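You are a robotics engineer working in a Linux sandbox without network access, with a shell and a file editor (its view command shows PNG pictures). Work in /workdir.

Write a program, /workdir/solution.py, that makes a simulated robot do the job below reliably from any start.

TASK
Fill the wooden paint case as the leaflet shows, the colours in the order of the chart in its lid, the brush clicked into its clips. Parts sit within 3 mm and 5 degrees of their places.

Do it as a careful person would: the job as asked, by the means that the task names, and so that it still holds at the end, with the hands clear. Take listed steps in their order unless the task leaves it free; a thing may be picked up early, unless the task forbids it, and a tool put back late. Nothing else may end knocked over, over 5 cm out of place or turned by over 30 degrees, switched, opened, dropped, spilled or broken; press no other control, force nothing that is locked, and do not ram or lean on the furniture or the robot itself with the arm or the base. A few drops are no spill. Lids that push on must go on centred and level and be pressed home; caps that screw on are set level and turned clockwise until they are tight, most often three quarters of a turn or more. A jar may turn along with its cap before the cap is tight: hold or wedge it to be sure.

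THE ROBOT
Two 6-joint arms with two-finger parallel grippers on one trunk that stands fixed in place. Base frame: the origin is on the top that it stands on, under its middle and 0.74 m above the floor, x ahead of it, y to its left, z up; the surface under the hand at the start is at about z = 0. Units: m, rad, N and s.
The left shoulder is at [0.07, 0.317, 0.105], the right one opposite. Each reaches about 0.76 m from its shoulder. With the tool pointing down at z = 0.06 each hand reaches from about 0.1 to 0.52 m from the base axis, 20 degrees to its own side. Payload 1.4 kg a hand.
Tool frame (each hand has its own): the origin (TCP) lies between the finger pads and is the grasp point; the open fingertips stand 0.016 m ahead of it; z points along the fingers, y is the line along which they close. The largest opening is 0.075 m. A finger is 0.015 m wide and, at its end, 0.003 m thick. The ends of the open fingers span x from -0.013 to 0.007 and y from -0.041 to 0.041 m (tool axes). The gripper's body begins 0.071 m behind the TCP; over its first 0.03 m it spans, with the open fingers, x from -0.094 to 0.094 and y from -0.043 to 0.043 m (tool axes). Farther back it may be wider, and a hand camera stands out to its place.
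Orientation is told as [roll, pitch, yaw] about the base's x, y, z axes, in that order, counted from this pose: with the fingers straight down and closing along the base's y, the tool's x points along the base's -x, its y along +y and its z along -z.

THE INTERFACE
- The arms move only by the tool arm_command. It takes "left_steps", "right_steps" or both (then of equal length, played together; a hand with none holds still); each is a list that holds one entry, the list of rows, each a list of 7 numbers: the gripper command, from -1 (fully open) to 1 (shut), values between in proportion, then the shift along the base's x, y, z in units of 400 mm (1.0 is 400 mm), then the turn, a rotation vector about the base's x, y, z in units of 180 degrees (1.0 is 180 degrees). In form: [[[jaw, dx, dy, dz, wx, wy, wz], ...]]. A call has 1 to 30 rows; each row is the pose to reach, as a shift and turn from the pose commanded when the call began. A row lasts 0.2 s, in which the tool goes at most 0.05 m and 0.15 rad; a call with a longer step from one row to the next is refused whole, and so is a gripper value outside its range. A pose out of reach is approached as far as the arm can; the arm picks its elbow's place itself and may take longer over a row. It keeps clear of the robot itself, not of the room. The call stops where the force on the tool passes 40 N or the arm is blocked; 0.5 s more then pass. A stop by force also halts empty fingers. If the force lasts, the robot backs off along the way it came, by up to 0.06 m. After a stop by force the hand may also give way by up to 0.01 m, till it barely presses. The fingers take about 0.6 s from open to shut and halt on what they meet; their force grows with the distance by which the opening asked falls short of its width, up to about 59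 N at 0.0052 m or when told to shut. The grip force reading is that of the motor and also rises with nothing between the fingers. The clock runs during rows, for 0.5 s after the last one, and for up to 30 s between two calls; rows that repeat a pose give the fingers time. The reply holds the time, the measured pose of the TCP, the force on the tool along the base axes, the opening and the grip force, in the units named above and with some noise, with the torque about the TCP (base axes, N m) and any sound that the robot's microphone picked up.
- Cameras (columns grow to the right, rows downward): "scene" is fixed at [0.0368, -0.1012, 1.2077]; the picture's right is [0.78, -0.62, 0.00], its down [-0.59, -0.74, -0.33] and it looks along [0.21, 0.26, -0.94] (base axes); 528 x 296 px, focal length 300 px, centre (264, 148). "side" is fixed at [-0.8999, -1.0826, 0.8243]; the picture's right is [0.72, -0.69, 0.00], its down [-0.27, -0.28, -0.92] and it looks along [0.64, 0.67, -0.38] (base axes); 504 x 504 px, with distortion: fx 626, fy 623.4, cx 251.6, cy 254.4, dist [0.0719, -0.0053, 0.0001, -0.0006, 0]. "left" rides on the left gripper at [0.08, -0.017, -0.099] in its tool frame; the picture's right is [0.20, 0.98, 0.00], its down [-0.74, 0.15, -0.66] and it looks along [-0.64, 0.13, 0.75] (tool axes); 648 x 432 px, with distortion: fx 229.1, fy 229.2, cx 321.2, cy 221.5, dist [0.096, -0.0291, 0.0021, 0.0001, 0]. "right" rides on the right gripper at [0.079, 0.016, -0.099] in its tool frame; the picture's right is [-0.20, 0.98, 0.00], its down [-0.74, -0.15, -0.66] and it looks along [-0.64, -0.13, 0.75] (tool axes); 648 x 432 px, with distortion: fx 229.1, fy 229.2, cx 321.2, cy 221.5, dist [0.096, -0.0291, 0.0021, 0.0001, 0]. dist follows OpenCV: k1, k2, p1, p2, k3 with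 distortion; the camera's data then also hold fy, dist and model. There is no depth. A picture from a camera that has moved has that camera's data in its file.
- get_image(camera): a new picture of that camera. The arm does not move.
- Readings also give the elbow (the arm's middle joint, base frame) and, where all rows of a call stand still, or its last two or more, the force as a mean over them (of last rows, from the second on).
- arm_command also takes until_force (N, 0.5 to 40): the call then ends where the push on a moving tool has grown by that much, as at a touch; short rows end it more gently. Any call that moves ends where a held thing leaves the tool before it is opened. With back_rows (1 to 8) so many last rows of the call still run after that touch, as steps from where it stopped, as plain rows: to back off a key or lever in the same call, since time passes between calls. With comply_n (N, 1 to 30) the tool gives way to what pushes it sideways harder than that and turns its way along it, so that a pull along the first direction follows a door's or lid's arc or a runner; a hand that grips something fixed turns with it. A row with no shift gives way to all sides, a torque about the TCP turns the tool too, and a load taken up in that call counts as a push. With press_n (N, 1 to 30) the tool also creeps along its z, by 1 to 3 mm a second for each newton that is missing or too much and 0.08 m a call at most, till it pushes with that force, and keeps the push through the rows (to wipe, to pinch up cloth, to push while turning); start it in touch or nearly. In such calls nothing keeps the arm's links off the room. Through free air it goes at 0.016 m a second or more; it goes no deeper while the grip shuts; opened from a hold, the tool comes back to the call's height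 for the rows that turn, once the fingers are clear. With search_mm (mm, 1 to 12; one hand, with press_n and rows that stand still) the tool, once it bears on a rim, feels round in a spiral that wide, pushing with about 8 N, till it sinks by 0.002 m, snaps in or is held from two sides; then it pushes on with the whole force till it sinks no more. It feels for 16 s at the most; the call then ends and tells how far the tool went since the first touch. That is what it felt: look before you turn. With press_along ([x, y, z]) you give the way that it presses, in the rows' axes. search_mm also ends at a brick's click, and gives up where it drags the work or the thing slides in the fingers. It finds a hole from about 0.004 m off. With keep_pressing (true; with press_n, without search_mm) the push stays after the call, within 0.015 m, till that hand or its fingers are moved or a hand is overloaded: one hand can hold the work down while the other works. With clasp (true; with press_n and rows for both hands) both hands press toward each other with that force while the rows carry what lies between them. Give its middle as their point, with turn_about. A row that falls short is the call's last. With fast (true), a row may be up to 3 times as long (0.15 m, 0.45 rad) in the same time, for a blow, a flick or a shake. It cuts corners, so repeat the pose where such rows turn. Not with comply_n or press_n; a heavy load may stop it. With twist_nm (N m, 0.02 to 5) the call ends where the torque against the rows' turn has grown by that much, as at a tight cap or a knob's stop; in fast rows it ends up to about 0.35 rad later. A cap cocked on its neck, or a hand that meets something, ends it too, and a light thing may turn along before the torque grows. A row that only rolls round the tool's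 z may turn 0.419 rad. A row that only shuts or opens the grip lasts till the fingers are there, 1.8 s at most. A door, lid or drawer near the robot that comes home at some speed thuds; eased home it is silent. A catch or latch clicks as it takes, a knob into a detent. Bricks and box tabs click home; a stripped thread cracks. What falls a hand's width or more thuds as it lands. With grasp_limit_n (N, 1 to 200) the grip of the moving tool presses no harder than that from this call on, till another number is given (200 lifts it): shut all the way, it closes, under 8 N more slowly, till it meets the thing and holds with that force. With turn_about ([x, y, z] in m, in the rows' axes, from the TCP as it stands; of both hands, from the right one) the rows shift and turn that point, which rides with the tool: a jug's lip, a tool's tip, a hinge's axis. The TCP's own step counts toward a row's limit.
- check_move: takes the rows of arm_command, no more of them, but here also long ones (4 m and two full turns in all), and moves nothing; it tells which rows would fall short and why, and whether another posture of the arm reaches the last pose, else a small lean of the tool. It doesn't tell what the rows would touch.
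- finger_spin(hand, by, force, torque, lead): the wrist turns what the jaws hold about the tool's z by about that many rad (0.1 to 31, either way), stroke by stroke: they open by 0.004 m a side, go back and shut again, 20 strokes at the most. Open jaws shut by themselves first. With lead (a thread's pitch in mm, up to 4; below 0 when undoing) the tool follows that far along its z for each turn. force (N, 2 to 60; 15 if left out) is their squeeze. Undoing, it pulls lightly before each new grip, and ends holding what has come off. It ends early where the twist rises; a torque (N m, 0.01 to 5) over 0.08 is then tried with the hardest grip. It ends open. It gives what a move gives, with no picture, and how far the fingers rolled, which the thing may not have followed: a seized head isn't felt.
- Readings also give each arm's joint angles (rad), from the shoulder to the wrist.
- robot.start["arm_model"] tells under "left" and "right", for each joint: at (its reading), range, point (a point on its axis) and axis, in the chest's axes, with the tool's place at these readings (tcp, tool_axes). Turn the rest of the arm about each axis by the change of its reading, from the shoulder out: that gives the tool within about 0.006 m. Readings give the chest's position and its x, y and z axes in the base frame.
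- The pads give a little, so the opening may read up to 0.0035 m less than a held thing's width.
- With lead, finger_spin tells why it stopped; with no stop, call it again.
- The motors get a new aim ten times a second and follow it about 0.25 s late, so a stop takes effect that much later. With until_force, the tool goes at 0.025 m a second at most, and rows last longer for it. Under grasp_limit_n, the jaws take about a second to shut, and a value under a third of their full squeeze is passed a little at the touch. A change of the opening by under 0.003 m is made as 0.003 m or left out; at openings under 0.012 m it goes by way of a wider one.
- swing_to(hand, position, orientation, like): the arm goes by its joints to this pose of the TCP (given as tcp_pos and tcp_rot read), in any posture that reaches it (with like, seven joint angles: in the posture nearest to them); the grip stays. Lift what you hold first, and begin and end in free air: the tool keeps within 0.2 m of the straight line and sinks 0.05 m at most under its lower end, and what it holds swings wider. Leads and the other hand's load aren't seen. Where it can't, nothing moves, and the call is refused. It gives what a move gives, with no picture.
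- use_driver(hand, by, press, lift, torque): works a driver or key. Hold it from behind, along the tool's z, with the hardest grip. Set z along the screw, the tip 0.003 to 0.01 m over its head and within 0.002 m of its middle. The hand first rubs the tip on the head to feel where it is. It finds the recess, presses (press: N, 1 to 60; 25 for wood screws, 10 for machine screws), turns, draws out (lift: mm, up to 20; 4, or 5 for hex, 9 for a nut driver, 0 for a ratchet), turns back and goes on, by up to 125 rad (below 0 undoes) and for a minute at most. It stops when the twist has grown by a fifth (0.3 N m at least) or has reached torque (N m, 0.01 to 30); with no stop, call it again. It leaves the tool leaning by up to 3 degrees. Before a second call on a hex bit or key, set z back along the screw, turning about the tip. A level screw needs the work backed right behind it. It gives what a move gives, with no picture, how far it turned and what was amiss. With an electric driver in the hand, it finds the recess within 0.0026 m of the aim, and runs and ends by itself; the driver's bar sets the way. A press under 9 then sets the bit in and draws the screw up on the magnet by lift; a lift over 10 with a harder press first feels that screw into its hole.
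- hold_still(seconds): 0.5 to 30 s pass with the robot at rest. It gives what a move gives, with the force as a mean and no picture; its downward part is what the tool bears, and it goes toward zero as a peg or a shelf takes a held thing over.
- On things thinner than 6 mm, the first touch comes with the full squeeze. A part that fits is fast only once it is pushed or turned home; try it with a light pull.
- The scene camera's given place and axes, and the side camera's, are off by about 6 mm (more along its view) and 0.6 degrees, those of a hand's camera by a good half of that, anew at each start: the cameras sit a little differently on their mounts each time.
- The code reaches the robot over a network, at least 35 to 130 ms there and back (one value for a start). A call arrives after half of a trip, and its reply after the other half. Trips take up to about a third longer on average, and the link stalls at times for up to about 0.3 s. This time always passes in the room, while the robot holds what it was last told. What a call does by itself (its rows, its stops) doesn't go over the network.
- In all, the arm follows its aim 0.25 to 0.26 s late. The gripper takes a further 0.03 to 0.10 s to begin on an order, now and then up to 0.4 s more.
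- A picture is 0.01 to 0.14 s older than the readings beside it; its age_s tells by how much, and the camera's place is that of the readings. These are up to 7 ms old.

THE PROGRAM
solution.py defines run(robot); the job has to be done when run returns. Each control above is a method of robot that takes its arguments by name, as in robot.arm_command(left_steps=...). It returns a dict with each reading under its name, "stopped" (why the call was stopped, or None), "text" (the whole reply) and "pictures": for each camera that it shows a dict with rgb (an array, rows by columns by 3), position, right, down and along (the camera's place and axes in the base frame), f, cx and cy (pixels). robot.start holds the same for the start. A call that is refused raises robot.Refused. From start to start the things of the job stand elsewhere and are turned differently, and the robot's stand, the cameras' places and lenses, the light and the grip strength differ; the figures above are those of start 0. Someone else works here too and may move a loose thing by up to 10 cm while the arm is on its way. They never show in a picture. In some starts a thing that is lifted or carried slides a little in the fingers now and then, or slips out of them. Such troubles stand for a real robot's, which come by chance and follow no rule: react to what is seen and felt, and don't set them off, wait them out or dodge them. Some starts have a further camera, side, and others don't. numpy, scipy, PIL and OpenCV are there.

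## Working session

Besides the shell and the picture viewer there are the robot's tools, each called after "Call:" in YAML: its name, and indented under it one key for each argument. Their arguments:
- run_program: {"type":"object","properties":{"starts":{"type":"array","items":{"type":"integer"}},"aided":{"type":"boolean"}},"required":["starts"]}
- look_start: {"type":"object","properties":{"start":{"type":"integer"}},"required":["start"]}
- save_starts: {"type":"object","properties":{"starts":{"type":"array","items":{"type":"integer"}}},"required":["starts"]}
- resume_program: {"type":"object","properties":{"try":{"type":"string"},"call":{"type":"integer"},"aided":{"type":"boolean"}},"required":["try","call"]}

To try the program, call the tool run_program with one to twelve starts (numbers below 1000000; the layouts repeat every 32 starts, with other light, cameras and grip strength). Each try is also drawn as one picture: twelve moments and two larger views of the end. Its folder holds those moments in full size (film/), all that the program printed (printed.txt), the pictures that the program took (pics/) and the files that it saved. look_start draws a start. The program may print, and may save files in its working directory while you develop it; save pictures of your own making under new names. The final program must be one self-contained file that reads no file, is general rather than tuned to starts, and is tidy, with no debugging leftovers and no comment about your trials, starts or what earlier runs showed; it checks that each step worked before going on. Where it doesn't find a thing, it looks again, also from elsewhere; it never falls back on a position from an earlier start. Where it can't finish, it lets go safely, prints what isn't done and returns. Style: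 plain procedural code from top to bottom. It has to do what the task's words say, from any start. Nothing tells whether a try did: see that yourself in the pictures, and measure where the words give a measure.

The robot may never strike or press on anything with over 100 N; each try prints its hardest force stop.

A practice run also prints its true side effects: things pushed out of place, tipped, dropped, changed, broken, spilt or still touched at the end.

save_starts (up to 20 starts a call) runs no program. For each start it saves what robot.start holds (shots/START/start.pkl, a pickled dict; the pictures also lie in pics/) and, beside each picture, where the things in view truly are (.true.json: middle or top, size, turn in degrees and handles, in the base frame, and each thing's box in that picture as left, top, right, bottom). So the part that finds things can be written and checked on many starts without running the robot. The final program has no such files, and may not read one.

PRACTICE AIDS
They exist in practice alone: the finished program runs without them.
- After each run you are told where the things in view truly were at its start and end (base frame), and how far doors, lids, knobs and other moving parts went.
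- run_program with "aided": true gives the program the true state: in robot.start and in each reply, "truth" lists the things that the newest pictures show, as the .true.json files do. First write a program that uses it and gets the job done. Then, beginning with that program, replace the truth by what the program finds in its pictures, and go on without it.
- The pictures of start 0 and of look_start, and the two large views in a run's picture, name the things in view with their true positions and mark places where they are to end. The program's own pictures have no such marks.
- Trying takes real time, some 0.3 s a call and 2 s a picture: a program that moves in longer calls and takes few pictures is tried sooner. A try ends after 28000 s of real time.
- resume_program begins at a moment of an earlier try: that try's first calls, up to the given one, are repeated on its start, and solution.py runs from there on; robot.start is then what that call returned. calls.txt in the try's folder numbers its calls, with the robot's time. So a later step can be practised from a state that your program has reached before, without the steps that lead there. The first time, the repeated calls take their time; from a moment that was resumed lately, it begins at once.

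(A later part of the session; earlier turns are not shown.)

View /workdir/v/a.png

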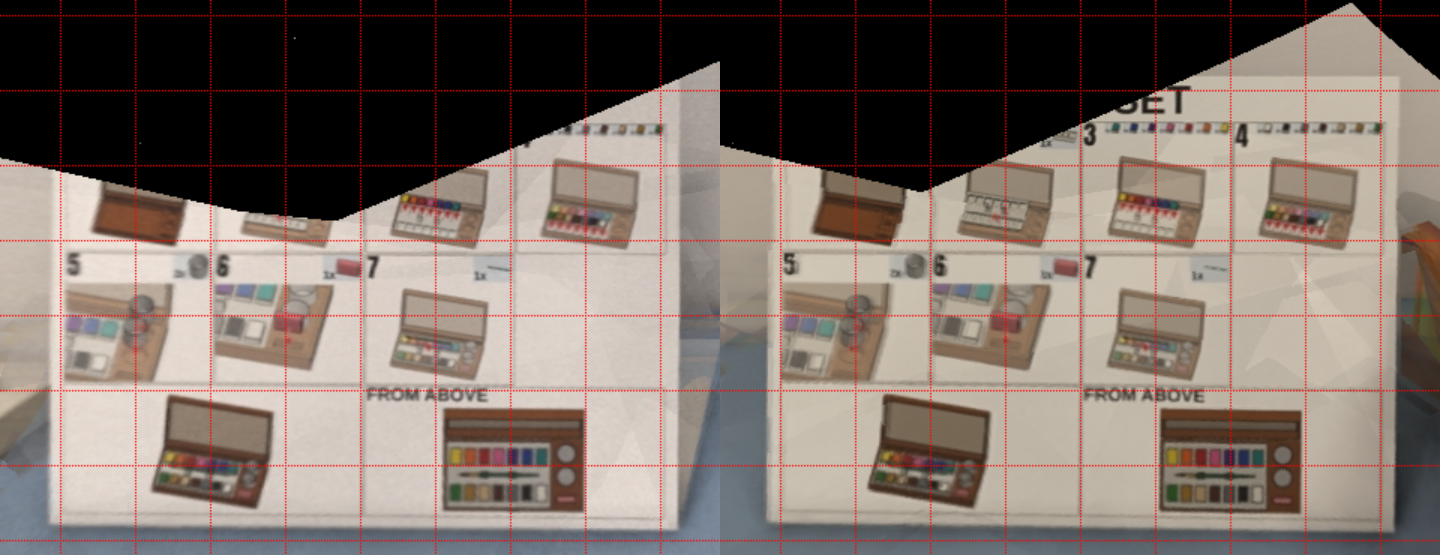

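```bash
cd /workdir && ls && wc -l src/*.py
```

```text
base.py
cal1.py
cal2.py
coldata.pkl
d19.py
e1.py
e2.py
e3.py
f1.py
f2.py
fake.py
kin.py
lib.py
m2.py
m3.py
m4.py
meas.py
mont.py
mv.py
p0.py
p1.py
p2.py
p3.py
p4.py
p5.py
pics
runs
shots
solution.py
src
start0
t1.py
v
vis0.py
  148 src/a_geom.py
  108 src/b_shapes.py
   25 src/c_grips.py
  157 src/d_move.py
  102 src/e_view.py
  251 src/f_fit.py
  128 src/g_find.py
  919 total
```

```bash
cd /workdir && cat src/a_geom.py src/b_shapes.py src/c_grips.py
```

```text
"""Fill the paint case: insert, pans in the chart's order, dippers, eraser, brush.

The arms read their own pose only roughly, so the program first looks over the table
with both hand cameras and calibrates the arms on what it sees. Each part is then
picked up, lined up over its place by sight, lowered, let go and checked.
Lengths are in metres, except in the tables marked as millimetres.
"""
from types import SimpleNamespace as Bag

import cv2
import numpy as np
from scipy.optimize import linear_sum_assignment
from scipy.sparse.csgraph import dijkstra
from scipy.spatial.transform import Rotation

MM = 1e-3
DEG = np.pi / 180
RANDOM = np.random.default_rng(0)


# ---------------------------------------------------------------- poses (4 x 4, also in stacks)

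def motion(d):
    """Pose from a shift and a rotation vector."""
    d = np.asarray(d, float)
    T = np.zeros(d.shape[:-1] + (4, 4))
    T[..., :3, :3] = Rotation.from_rotvec(d[..., 3:].reshape(-1, 3)).as_matrix().reshape(d.shape[:-1] + (3, 3))
    T[..., :3, 3] = d[..., :3]
    T[..., 3, 3] = 1
    return T


def twist(T):
    """Shift and rotation vector of a pose."""
    turn = Rotation.from_matrix(T[..., :3, :3].reshape(-1, 3, 3)).as_rotvec()
    return np.concatenate([T[..., :3, 3], turn.reshape(T.shape[:-2] + (3,))], -1)


def shift(x, y, z):
    T = np.zeros(np.broadcast(x, y, z).shape + (4, 4)) + np.eye(4)
    T[..., 0, 3], T[..., 1, 3], T[..., 2, 3] = x, y, z
    return T


def spin(axis, angle):
    T = np.zeros(np.shape(angle) + (4, 4)) + np.eye(4)
    i, j = (axis + 1) % 3, (axis + 2) % 3
    T[..., i, i] = T[..., j, j] = np.cos(angle)
    T[..., j, i] = np.sin(angle)
    T[..., i, j] = -T[..., j, i]
    return T


def flat(x, y, yaw, z=0.):
    return shift(x, y, z) @ spin(2, yaw)


def heading(T):
    return np.arctan2(T[..., 1, 0], T[..., 0, 0])


def inv(T):
    return np.linalg.inv(T)


def apply(T, points):
    return np.asarray(points, float) @ np.swapaxes(T[..., :3, :3], -1, -2) + T[..., None, :3, 3]


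def norm(v):
    return np.linalg.norm(v, axis=-1)


def grid(*axes):
    return np.stack(np.meshgrid(*axes, indexing='ij'), -1).reshape(-1, len(axes))


# ---------------------------------------------------------------- the arms

DOWN = spin(1, np.pi)
FLANGE = shift(-.044, 0, -.1663) @ DOWN
JOINTS = [(shift(0, 0, .105), 2, 1), (shift(.02, 0, 0), 1, 1), (shift(0, 0, .264) @ spin(1, -np.pi / 2), 1, 1),
          (shift(.245, 0, .06) @ spin(1, -np.pi / 2), 1, 1), (shift(0, 0, -.074), 0, -1), (np.eye(4), 2, -1)]
LOWER = np.array([-2.5, -1.45, .5, -1.5, -1.3, -2.03])
UPPER = np.array([2.5, 2., 3., 1.52, 1.3, 2.03])
MASSES = [(1, [0, 0, .132], 1.3), (2, [.1225, 0, .03], .9), (3, [0, 0, 0], .4), (5, [0, 0, -.056], .9)]
FULL_OPEN = .075


def links(base, q):
    """Frames of the six links and of the tool."""
    frames = [base]
    for k, (offset, axis, sign) in enumerate(JOINTS):
        frames.append(frames[-1] @ offset @ spin(axis, sign * q[..., k]))
    return frames[1:] + [frames[-1] @ FLANGE]


def joints_for(base, tool):
    """Joint angles that give a tool pose; out of reach, the elbow comes out past its limit."""
    wrist = inv(base @ JOINTS[0][0]) @ tool @ inv(FLANGE)
    yaw = np.arctan2(wrist[..., 1, 3], wrist[..., 0, 3])
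    M = spin(2, -yaw) @ wrist
    pitch = np.arctan2(M[..., 0, 2], M[..., 2, 2])
    x, z = M[..., 0, 3] + .074 * np.sin(pitch) - .02, M[..., 2, 3] + .074 * np.cos(pitch)
    upper, fore = .264, np.hypot(.245, .06)
    bend = np.arccos(np.clip((x * x + z * z - upper ** 2 - fore ** 2) / (2 * upper * fore), -1, 1))
    shoulder = np.arctan2(x, z) - np.arctan2(fore * np.sin(bend), upper + fore * np.cos(bend))
    elbow = bend + np.arctan2(.06, .245)
    return np.stack([yaw, shoulder, elbow, pitch + np.pi - shoulder - elbow,
                     np.arcsin(np.clip(M[..., 1, 2], -1, 1)), -np.arctan2(M[..., 1, 0], M[..., 1, 1])], -1)


def gravity(q):
    """Torque of the arm's own weight about each joint."""
    frames = links(np.eye(4), q)
    torque = np.zeros(q.shape)
    for link, centre, mass in MASSES:
        c = apply(frames[link], [centre])[..., 0, :]
        for k in range(link + 1):
            _, axis, sign = JOINTS[k]
            torque[..., k] -= 9.81 * mass * sign * np.cross(frames[k][..., :3, axis], c - frames[k][..., :3, 3])[..., 2]
    return torque


# An arm's calibration: joint offsets, joint flex, joint play, place of the base, place of the camera.
CALIBRATION_SPREAD = np.r_[[.03] * 6, [.006] * 6, [.002] * 6, .001, .001, .003, .02, .02, 1e-4, [.004] * 3, [.005] * 3]


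def joint_errors(cal, torque, way):
    """By how much the joints truly stand off their readings; way is the base joint's last direction."""
    side = np.tanh(torque / .05)
    side[..., 0] = way
    return cal[..., :6] + cal[..., 6:12] * torque + cal[..., 12:18] * side


def true_base(arm):
    return arm.base @ motion(arm.cal[18:24])


def true_tool(arm, q):
    return links(true_base(arm), q + joint_errors(arm.cal, gravity(q), arm.way))[-1]


def readings_for(arm, tool):
    """Joint readings at which the tool truly has this pose."""
    q = joints_for(true_base(arm), tool)
    return q - joint_errors(arm.cal, gravity(q - arm.cal[:6]), arm.way)


# ---------------------------------------------------------------- shapes for keeping clear (mm)

def block(x, y, z, rounding=0, pose=np.eye(4)):
    """A box given by its three ranges, with its upright edges rounded."""
    span = np.array([x, y, z]) * MM
    return pose @ shift(*span.mean(1)), np.ptp(span, axis=1) / 2, rounding * MM


LID = shift(0, 76 * MM, 28 * MM) @ spin(0, -15 * DEG)
SHEET = spin(1, 30 * DEG)
BLOCKS = {
    'case': [block((-148, 148), (-76, -70), (0, 26)), block((-148, 148), (70, 78), (0, 28)),
             block((-148, -142), (-76, 76), (0, 26)), block((142, 148), (-76, 76), (0, 26)),
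             block((78, 148), (-76, 76), (0, 20)), block((-148, 148), (-76, 76), (0, 8)),
             block((-148, 148), (0, 24), (0, 153), pose=LID)],
    'insert': [block((-109.4, 109.4), (-69.4, 69.4), (0, 10)),
               block((-38, -22), (-7.5, 7.5), (10, 31)), block((22, 38), (-7.5, 7.5), (10, 31))],
    'pan': [block((-12, 12), (-18, 18), (0, 16))],
    'dipper': [block((-20, 20), (-20, 20), (0, 34), 20)],
    'eraser': [block((-20, 20), (-7, 7), (0, 26))],
    'brush': [block((-85, 85), (-4, 4), (-4, 4))],
    'rest': [block((-38, 38), (-15, 15), (0, 6)), block((-37, -26), (-15, 15), (0, 16)),
             block((26, 37), (-15, 15), (0, 16))],
    'leaflet': [block((-3, 60), (-215, 215), (0, 340), pose=SHEET), block((50, 200), (-215, 215), (0, 90)),
                block((100, 200), (-215, 215), (0, 180))],
    'stand': [block((-55, 55), (-55, 55), (0, 60), 55), block((-35, 35), (-35, 35), (0, 900), 35),
              block((15, 105), (195, 405), (0, 12)), block((15, 105), (-405, -195), (0, 12)),
              block((15, 105), (255, 345), (0, 140), 45), block((15, 105), (-345, -255), (0, 140), 45)],
}

FINGER = np.array([[x, y, -h, .3 + .035 * (h + 16)]
                   for h in (-16, -12, -8, -4, 0, 6, 12, 20, 29, 38, 46, 52, 62)
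                   for x in np.linspace(np.interp(h, [-16, 0, 20, 37, 46, 52], [-5, -17, -32, -47, -62, -96]),
                                        np.interp(h, [-16, 20, 55], [7.3, 8, 11]), 4)
                   for y in (0, np.interp(h, [-16, 12, 38, 50], [2.6, 7, 17.4, 21]))]) * MM
PALM = np.array([[x, y, -77, 10] for x in (-87, -67, -47, -26, -5) for y in (-36, -12, 12, 36)]
                + [[-78, y, -98, 20] for y in (-12, 12)] + [[-44, 0, -h, 34] for h in (108, 130, 152, 174, 196)]) * MM
CAMERA_BALLS = np.array([[86, -17, -107, 18]] + [[x, -x / 5, x / 9 - 119, 10] for x in range(-6, 75, 13)]) * MM
LINK_BALLS = {1: np.array([[0, 0, z, 52] for z in (125, 170, 215, 264)]) * MM,
              2: np.array([[x, 0, 60, 46] for x in (40, 80, 120, 160, 200, 245)]) * MM,
              3: np.array([[0, 0, -74, 40], [62, 0, -74, 43], [55, 0, -25, 38]]) * MM}


def finger_points(width):
    return np.vstack([(FINGER + [0, width / 2, 0, 0]) * [1, s, 1, 1] for s in (-1, 1)])


def surface_points(kind):
    points = []
    for pose, half, rounding in BLOCKS[kind]:
        p = grid(*[np.linspace(-h, h, 2 + int(h / .011)) for h in half])
        if rounding:
            p[:, :2] *= np.minimum(1, rounding / (norm(p[:, :2]) + 1e-9))[:, None]
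        points.append(apply(pose, p))
    return np.vstack(points)


def placed(kind, pose):
    return [(pose @ T, half, rounding) for T, half, rounding in BLOCKS[kind]]


def distances(balls, blocks, horizon=.03):
    """Least distance of each set of balls (x, y, z, radius) from the blocks, up to a horizon."""
    every = balls.reshape(-1, 4)
    x, y, z, radius = np.ascontiguousarray(every.T)
    least = np.full(len(every), horizon)
    for pose, half, rounding in blocks:
        extent = np.abs(pose[:3, :3]) @ half + horizon
        near = np.flatnonzero(np.abs(x - pose[0, 3]) - radius < extent[0])
        near = near[(np.abs(y[near] - pose[1, 3]) - radius[near] < extent[1])
                    & (z[near] - pose[2, 3] - radius[near] < extent[2])]
        d = np.abs((every[near, :3] - pose[:3, 3]) @ pose[:3, :3]) - half + [rounding, rounding, 0]
        side = np.hypot(np.maximum(d[:, 0], 0), np.maximum(d[:, 1], 0)) + np.minimum(d[:, :2].max(1), 0) - rounding
        gap = np.hypot(np.maximum(side, 0), np.maximum(d[:, 2], 0)) + np.minimum(np.maximum(side, d[:, 2]), 0)
        least[near] = np.minimum(least[near], gap - radius[near])
    return least.reshape(balls.shape[:-1]).min(-1)


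def arm_balls(arm, q, width, load=None):
    """Balls that cover the links, the hand, and the fingers with the points of their load."""
    frames = links(true_base(arm), q + joint_errors(arm.cal, gravity(q), arm.way))

    def carried(frame, balls):
        centres = apply(frame, balls[..., :3])
        return np.concatenate([centres, np.broadcast_to(balls[..., 3:], centres.shape[:-1] + (1,))], -1)

    hand = np.vstack([PALM, CAMERA_BALLS * [1, arm.side, 1, 1]])
    tips = finger_points(width)
    if load is not None:
        tips = np.vstack([tips, np.c_[load, np.zeros(len(load))]])
    return (np.concatenate([carried(frames[k], b) for k, b in LINK_BALLS.items()], -2),
            carried(frames[-1], hand), carried(frames[-1], tips))


def clearance(arm, q, width, blocks, load=None, floor=0.):
    """Room that is left at each posture; negative if it collides or passes a joint limit."""
    room = np.full(q.shape[:-1], -1.)
    valid = ((q >= LOWER) & (q <= UPPER)).all(-1)
    if valid.any():
        body, hand, tips = arm_balls(arm, q[valid], width, load)
        balls = np.concatenate([body, hand, tips], -2)
        upper_arm, outer = body[:, :4, None], np.concatenate([hand, tips[:, ::5]], -2)[:, None]
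        own = norm(upper_arm[..., :3] - outer[..., :3]) - upper_arm[..., 3] - outer[..., 3] + .012
        room[valid] = np.minimum.reduce([distances(balls, blocks), own.min((1, 2)),
                                         (balls[:, 4:, 2] - balls[:, 4:, 3]).min(-1) - floor])
    return room


# ---------------------------------------------------------------- ways to hold the parts

TIP = np.array([[7, 0, 16], [-5, 0, 16], [-17, 0, 0]]) * MM
LEANS = np.array([0, 8, -8, 16, -16, 24, -24, 32, -32, 40, -40, 48, -48]) * DEG


def grips_at(x, lowest, width, yaws, cost=0., squeeze=25):
    """Grips round the point x on a part's axis, leaning about the closing line (mm)."""
    grips = []
    for yaw, lean in grid(np.array(yaws) * DEG, LEANS):
        T = spin(2, yaw) @ spin(1, lean) @ DOWN
        pad = apply(T, [[0, 0, 12 * MM]])[0]
        pose = shift(x * MM - pad[0], -pad[1], lowest * MM - apply(T, TIP)[:, 2].min()) @ T
        grips.append(Bag(pose=pose, width=width * MM, cost=cost + (lean / (30 * DEG)) ** 2, squeeze=squeeze))
    return grips


GRIPS = {
    'pan': grips_at(0, 8, 36, (0, 180)) + grips_at(0, 8.5, 24, (90, 270), 1.),
    'insert': [g for x in (-30, 30) for g in grips_at(x, 14, 15, (0, 180)) + grips_at(x, 14, 16, (90, 270))],
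    'dipper': grips_at(0, 19, 40, range(0, 360, 15)),
    'eraser': grips_at(0, 15.5, 14, (0, 180)) + grips_at(0, 15.5, 40, (90, 270), .3),
    'brush': grips_at(0, -7, 8, (0, 180)),
}
```

```bash
cd /workdir && cat src/d_move.py src/e_view.py
```

```text
# ---------------------------------------------------------------- moving

world = Bag(robot=None, arms=[], things={}, views=[], sightings=[])


class Trouble(Exception):
    """A step did not go as planned."""


def read_tool(reply, name):
    turn = Rotation.from_euler('xyz', reply[name + '_tcp_rot']).as_rotvec()
    return motion(np.r_[reply[name + '_tcp_pos'], turn]) @ DOWN


def note(reply):
    for arm in world.arms:
        q = joints_for(arm.base, read_tool(reply, arm.name))
        if abs(q[0] - arm.q[0]) > .001:
            arm.way = np.sign(q[0] - arm.q[0])
        arm.q, arm.width = q, reply[arm.name + '_grip_width']
        arm.force = np.array(reply[arm.name + '_contact_force'])
    return reply


def swing(arm, q):
    """Go a short way by the joints; this also sets the commanded posture afresh."""
    T = links(arm.base, q)[-1]
    angles = Rotation.from_matrix((T @ DOWN)[:3, :3]).as_euler('xyz')
    note(world.robot.swing_to(hand=arm.name, position=T[:3, 3].tolist(), orientation=angles.tolist()))
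    arm.aim = q


def play(arm, postures, opening=None, **options):
    """Command these postures, a row each."""
    if opening is not None:
        arm.opening = float(np.clip(opening, 0, FULL_OPEN))
    for k in range(0, len(postures), 30):
        part = np.array(postures[k:k + 30])
        start, tools = links(arm.base, arm.aim)[-1], links(arm.base, part)[-1]
        rows = np.c_[np.full(len(part), 1 - 2 * arm.opening / FULL_OPEN), (tools - start)[:, :3, 3] / .4,
                     twist(tools @ inv(start))[:, 3:] / np.pi]
        reply = note(world.robot.arm_command(**{arm.name + '_steps': [rows.tolist()]}, **options))
        arm.aim = part[-1]
        if reply['stopped']:
            arm.aim, arm.astray = arm.q, True
            raise Trouble(f"the {arm.name} arm was stopped: {reply['stopped']}")
    return reply


def eased(arm, a, b, pace=.04):
    """Postures from a to b that start and end gently, at most pace metres a row."""
    tools = links(arm.base, np.linspace(a, b, 21))[-1]
    steps = twist(inv(tools[:-1]) @ tools[1:])
    rows = int(20 * max(norm(steps[:, :3]).max() / pace, norm(steps[:, 3:]).max() / (3.3 * pace)) * np.pi / 2) + 1
    return list(a + (b - a) * (.5 - .5 * np.cos(np.linspace(0, np.pi, rows + 1)[1:, None])))


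def standing(skip=(), moved={}):
    """Blocks of the robot's stand and of all things whose places are known."""
    return BLOCKS['stand'] + [b for name, thing in world.things.items() if name not in skip and thing.pose is not None
                              for b in placed(thing.kind, moved.get(name, thing.pose))]


def obstacles(arm, skip=(), moved={}):
    """What an arm has to keep clear of while the other one is folded aside."""
    other = shift(.05, -.29 * arm.side, 0)
    walls = [block((0, 400), (-2000, 2000), (0, 2000), pose=spin(2, angle) @ shift(distance, 0, 0))
             for angle, distance in zip(WALL_ANGLES, world.table_reach)]
    return standing(skip, moved) + walls + [block((-65, 65), (-65, 65), (0, 480), 65, other),
                                            block((-130, 130), (-130, 130), (200, 520), 130, other)]


WALL_ANGLES = np.arange(-60, 31, 7.5) * DEG
JOINT_WEIGHTS = np.array([1, 1, .8, .5, .5, .25])


def route(arm, goal, room):
    """Postures that lead to the goal in straight legs; room(q) tells the clearance."""
    ends = np.array([np.clip(arm.aim, LOWER, UPPER), goal])
    end_room = np.minimum(room(ends), .015) - .002

    def free(q):
        away = norm((q[:, None] - ends) * JOINT_WEIGHTS)
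        return room(q) >= np.minimum(.015, (end_room + .04 * away).min(1))

    def open_leg(a, b):
        return free(np.linspace(a, b, 3 + int(norm((b - a) * JOINT_WEIGHTS) / .02))[1:-1]).all()

    if open_leg(*ends):
        return [goal]
    for count in (120, 400):
        share = np.clip(RANDOM.uniform(-1, 2, (count, 1)), 0, 1)
        spread = RANDOM.uniform(.03, .5, (count, 1))
        nodes = ends[0] + share * (ends[1] - ends[0])
        nodes += spread * (RANDOM.normal(size=(count, 6)) * [.4, .4, .4, .5, .3, .6] + [0, -.7, -.1, 0, 0, 0])
        nodes = np.clip(nodes, LOWER + .03, UPPER - .03)
        nodes = np.vstack([ends, nodes[free(nodes)]])
        cost = norm((nodes[:, None] - nodes) * JOINT_WEIGHTS) ** 1.3 + .15
        checked = set()
        for _ in range(count):
            length, before = dijkstra(cost, indices=1, return_predecessors=True)
            if np.isinf(length[0]):
                break
            path = [0]
            while path[-1] != 1:
                path.append(before[path[-1]])
            for i, j in zip(path, path[1:]):
                if (i, j) not in checked and not open_leg(nodes[i], nodes[j]):
                    cost[i, j] = cost[j, i] = np.inf
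                    break
                checked.add((i, j))
            else:
                return list(nodes[path[1:]])
    return None


def room_for(arm):
    """Clearance for travel. Until the tall things are known, the hand keeps high and near its base."""
    blocks = obstacles(arm, skip=[arm.held and arm.held.name])
    load = apply(arm.held.in_hand, surface_points(arm.held.kind)) if arm.held else None
    if all(world.things[name].pose is not None for name in ('case', 'leaflet')):
        return lambda q: clearance(arm, q, arm.width, blocks, load, floor=.035)
    return lambda q: np.minimum(clearance(arm, q, arm.width, blocks, floor=.175),
                                .37 - norm((links(arm.base, q)[-1] - arm.base)[:, :2, 3]))


def park(arm):
    if not arm.parked:
        travel(arm, np.array([1.1 * arm.side, -.42, 1.72, 1.45, 0, 0]))
        arm.parked = True


def travel(arm, goal, opening=None):
    if arm.parked:
        for other in world.arms:
            park(other)
    path = route(arm, goal, room_for(arm))
    if path is None:
        raise Trouble(f'no free way for the {arm.name} arm')
    arm.parked = False
    play(arm, [q for a, b in zip([arm.aim] + path, path) for q in eased(arm, a, b)], opening)


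def wake_up(robot):
    """Set up the arms, raise them clear of everything on the table and fold them aside."""
    world.robot, world.arms, world.views, world.sightings = robot, [], [], []
    for name, side in (('left', 1), ('right', -1)):
        mount = inv(read_tool(robot.start, name)) @ camera_pose(robot.start['pictures'][name])
        world.arms.append(Bag(name=name, side=side, base=shift(.06, .3 * side, 0), mount=mount, cal=np.zeros(30), way=0,
                              q=np.zeros(6), opening=FULL_OPEN, held=None, parked=False, astray=False))
    note(robot.start)
    for arm in world.arms:
        swing(arm, np.clip(arm.q - [0, .42, 0, 0, 0, 0], LOWER + .05, UPPER - .05))
    for arm in world.arms:
        park(arm)


# ---------------------------------------------------------------- pictures

def camera_pose(picture):
    u, _, vt = np.linalg.svd(np.array([picture['right'], picture['down'], picture['along']], float).T)
    T = shift(*picture['position'])
    T[:3, :3] = u @ vt
    return T


def true_mount(arm):
    return arm.mount @ motion(arm.cal[24:])


def as_view(picture, arm=None):
    view = Bag(arm=arm, rgb=picture['rgb'].astype(np.float32), pose=camera_pose(picture), slip=np.zeros(6),
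               focal=np.array([picture['f'], picture.get('fy', picture['f'])]),
               centre=np.array([picture['cx'], picture['cy']]), lens=np.array(picture.get('dist', np.zeros(5)), float))
    if arm:
        view.q = joints_for(arm.base, view.pose @ inv(arm.mount))
        view.torque, view.way, view.width = gravity(view.q), arm.way, arm.width
        view.pose = true_tool(arm, view.q) @ true_mount(arm)
    view.mask = open_area(view)
    sort_colours(view)
    return view


def hidden(eyes, points, blocks):
    """Whether a block stands between each eye and each point."""
    covered = np.zeros((len(eyes), len(points)), bool)
    for pose, half, _ in blocks:
        a, b = apply(inv(pose), eyes)[:, None], apply(inv(pose), points)
        t = (np.array([-half, half])[:, None, None] - a) / (b - a + 1e-12)
        enter, leave = t.min(0).max(-1), t.max(0).min(-1)
        covered |= (enter < leave) & (enter < 1) & (leave > 0)
    return covered


def sight_quality(cameras, points, blocks=()):
    """How well each camera pose shows each point of the table, from 0 to 1."""
    P = apply(inv(cameras), points)
    x, y = np.abs(P[..., 0]) / np.maximum(P[..., 2], 1e-3), P[..., 1] / np.maximum(P[..., 2], 1e-3)
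    inside = (P[..., 2] > .05) & (x < 1.1) & (y > -.75) & ((y < -.22) | (x > .75) & (y < .3))
    steep = (cameras[:, None, 2, 3] - points[:, 2]) / norm(P)
    quality = inside * np.clip((steep - .45) / .3, 0, 1) * np.minimum(1, (.36 / norm(P)) ** 3)
    return quality * ~hidden(cameras[:, :3, 3], points, blocks)


def tall_blocks(but=None):
    things = [world.things[name] for name in ('case', 'leaflet') if name != but]
    return [b for thing in things if thing.pose is not None for b in placed(thing.kind, thing.pose)]


def best_outlooks(arm, points, weights):
    """Free postures from which the hand camera sees most of the points, with their scores."""
    q = RANDOM.uniform([-1.8, -.6, .6, .3, -.7, -1.95], [1.8, 1.2, 2.4, 1.48, .7, 1.95], (6000, 6))
    tools = true_tool(arm, q)
    keep = (tools[:, 2, 3] > .07) & (tools[:, 2, 3] < .3) & (tools[:, 0, 3] > .08)
    q, cameras = q[keep], tools[keep] @ true_mount(arm)
    order = np.argsort(-(sight_quality(cameras, points) @ weights))[:700]
    order = order[room_for(arm)(q[order]) > .015][:200]
    scores = sight_quality(cameras[order], points, tall_blocks()) @ weights
    scores *= 1 - .05 * norm((q[order] - arm.aim) * JOINT_WEIGHTS)
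    return [(scores[k], arm, q[order[k]]) for k in np.argsort(-scores)[:3]]


UNSEEN, TABLE, PALE, WOOD, PINK, GREEN, OTHER = range(7)


def tints(rgb):
    """Warmth, greenness and brightness on a log scale."""
    L = np.log(rgb + 8)
    return np.stack([L[..., 0] - L[..., 2], L[..., 1] - (L[..., 0] + L[..., 2]) / 2, L[..., 1]], -1)


def sort_colours(view):
    """Label the pixels by their colour, taken relative to the table: the bluest large area."""
    tint = tints(cv2.blur(view.rgb, (2, 2)) / 2 + cv2.blur(view.rgb, (2, 2), anchor=(0, 0)) / 2)
    plain = tint[(view.mask > 0) & (np.abs(tint[..., 1]) < .12) & (tint[..., 2] > 4.3)]
    earlier = [v.table for v in world.views[:12] if v.arm is view.arm]
    view.table = np.median(earlier, 0) if earlier else np.array([-.3, .02, 4.95])
    if len(plain) > 5000:
        table = np.median(plain[np.abs(plain[:, 0] - np.percentile(plain[:, 0], 12)) < .06], 0)
        if len(earlier) < 4 or abs(table[0] - view.table[0]) < .13:
            view.table = table
    warm, green, bright = np.moveaxis(tint - view.table, -1, 0)
    view.labels = np.uint8(np.select(
        [view.mask == 0, (np.abs(warm) < .12) & (np.abs(green) < .07) & (bright > -1.), green > .22 + np.maximum(warm, 0),
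         (warm > .5) & (green < -.17), warm > .48, (warm > .12) & (np.abs(green) < .09) & (bright > -.25)],
        [UNSEEN, TABLE, GREEN, PINK, WOOD, PALE], OTHER))


def extend_table(view):
    """The wall stands at the table's edge, so the arms keep within the table as far as it has been seen."""
    table = cv2.morphologyEx(np.uint8(view.labels == TABLE), cv2.MORPH_OPEN, np.ones((5, 5), np.uint8))
    _, parts, stats, _ = cv2.connectedComponentsWithStats(table)
    spots = np.argwhere(((stats[:, 4] > .25 * stats[1:, 4].max(initial=1))[parts] * table)[::2, ::2])[:, ::-1] * 2.
    if len(spots):
        points, steep = on_level(view, spots, 0)
        reach = points[steep > .45, :2] @ [np.cos(WALL_ANGLES), np.sin(WALL_ANGLES)]
        world.table_reach = np.maximum(world.table_reach, reach.max(0, initial=0))
```

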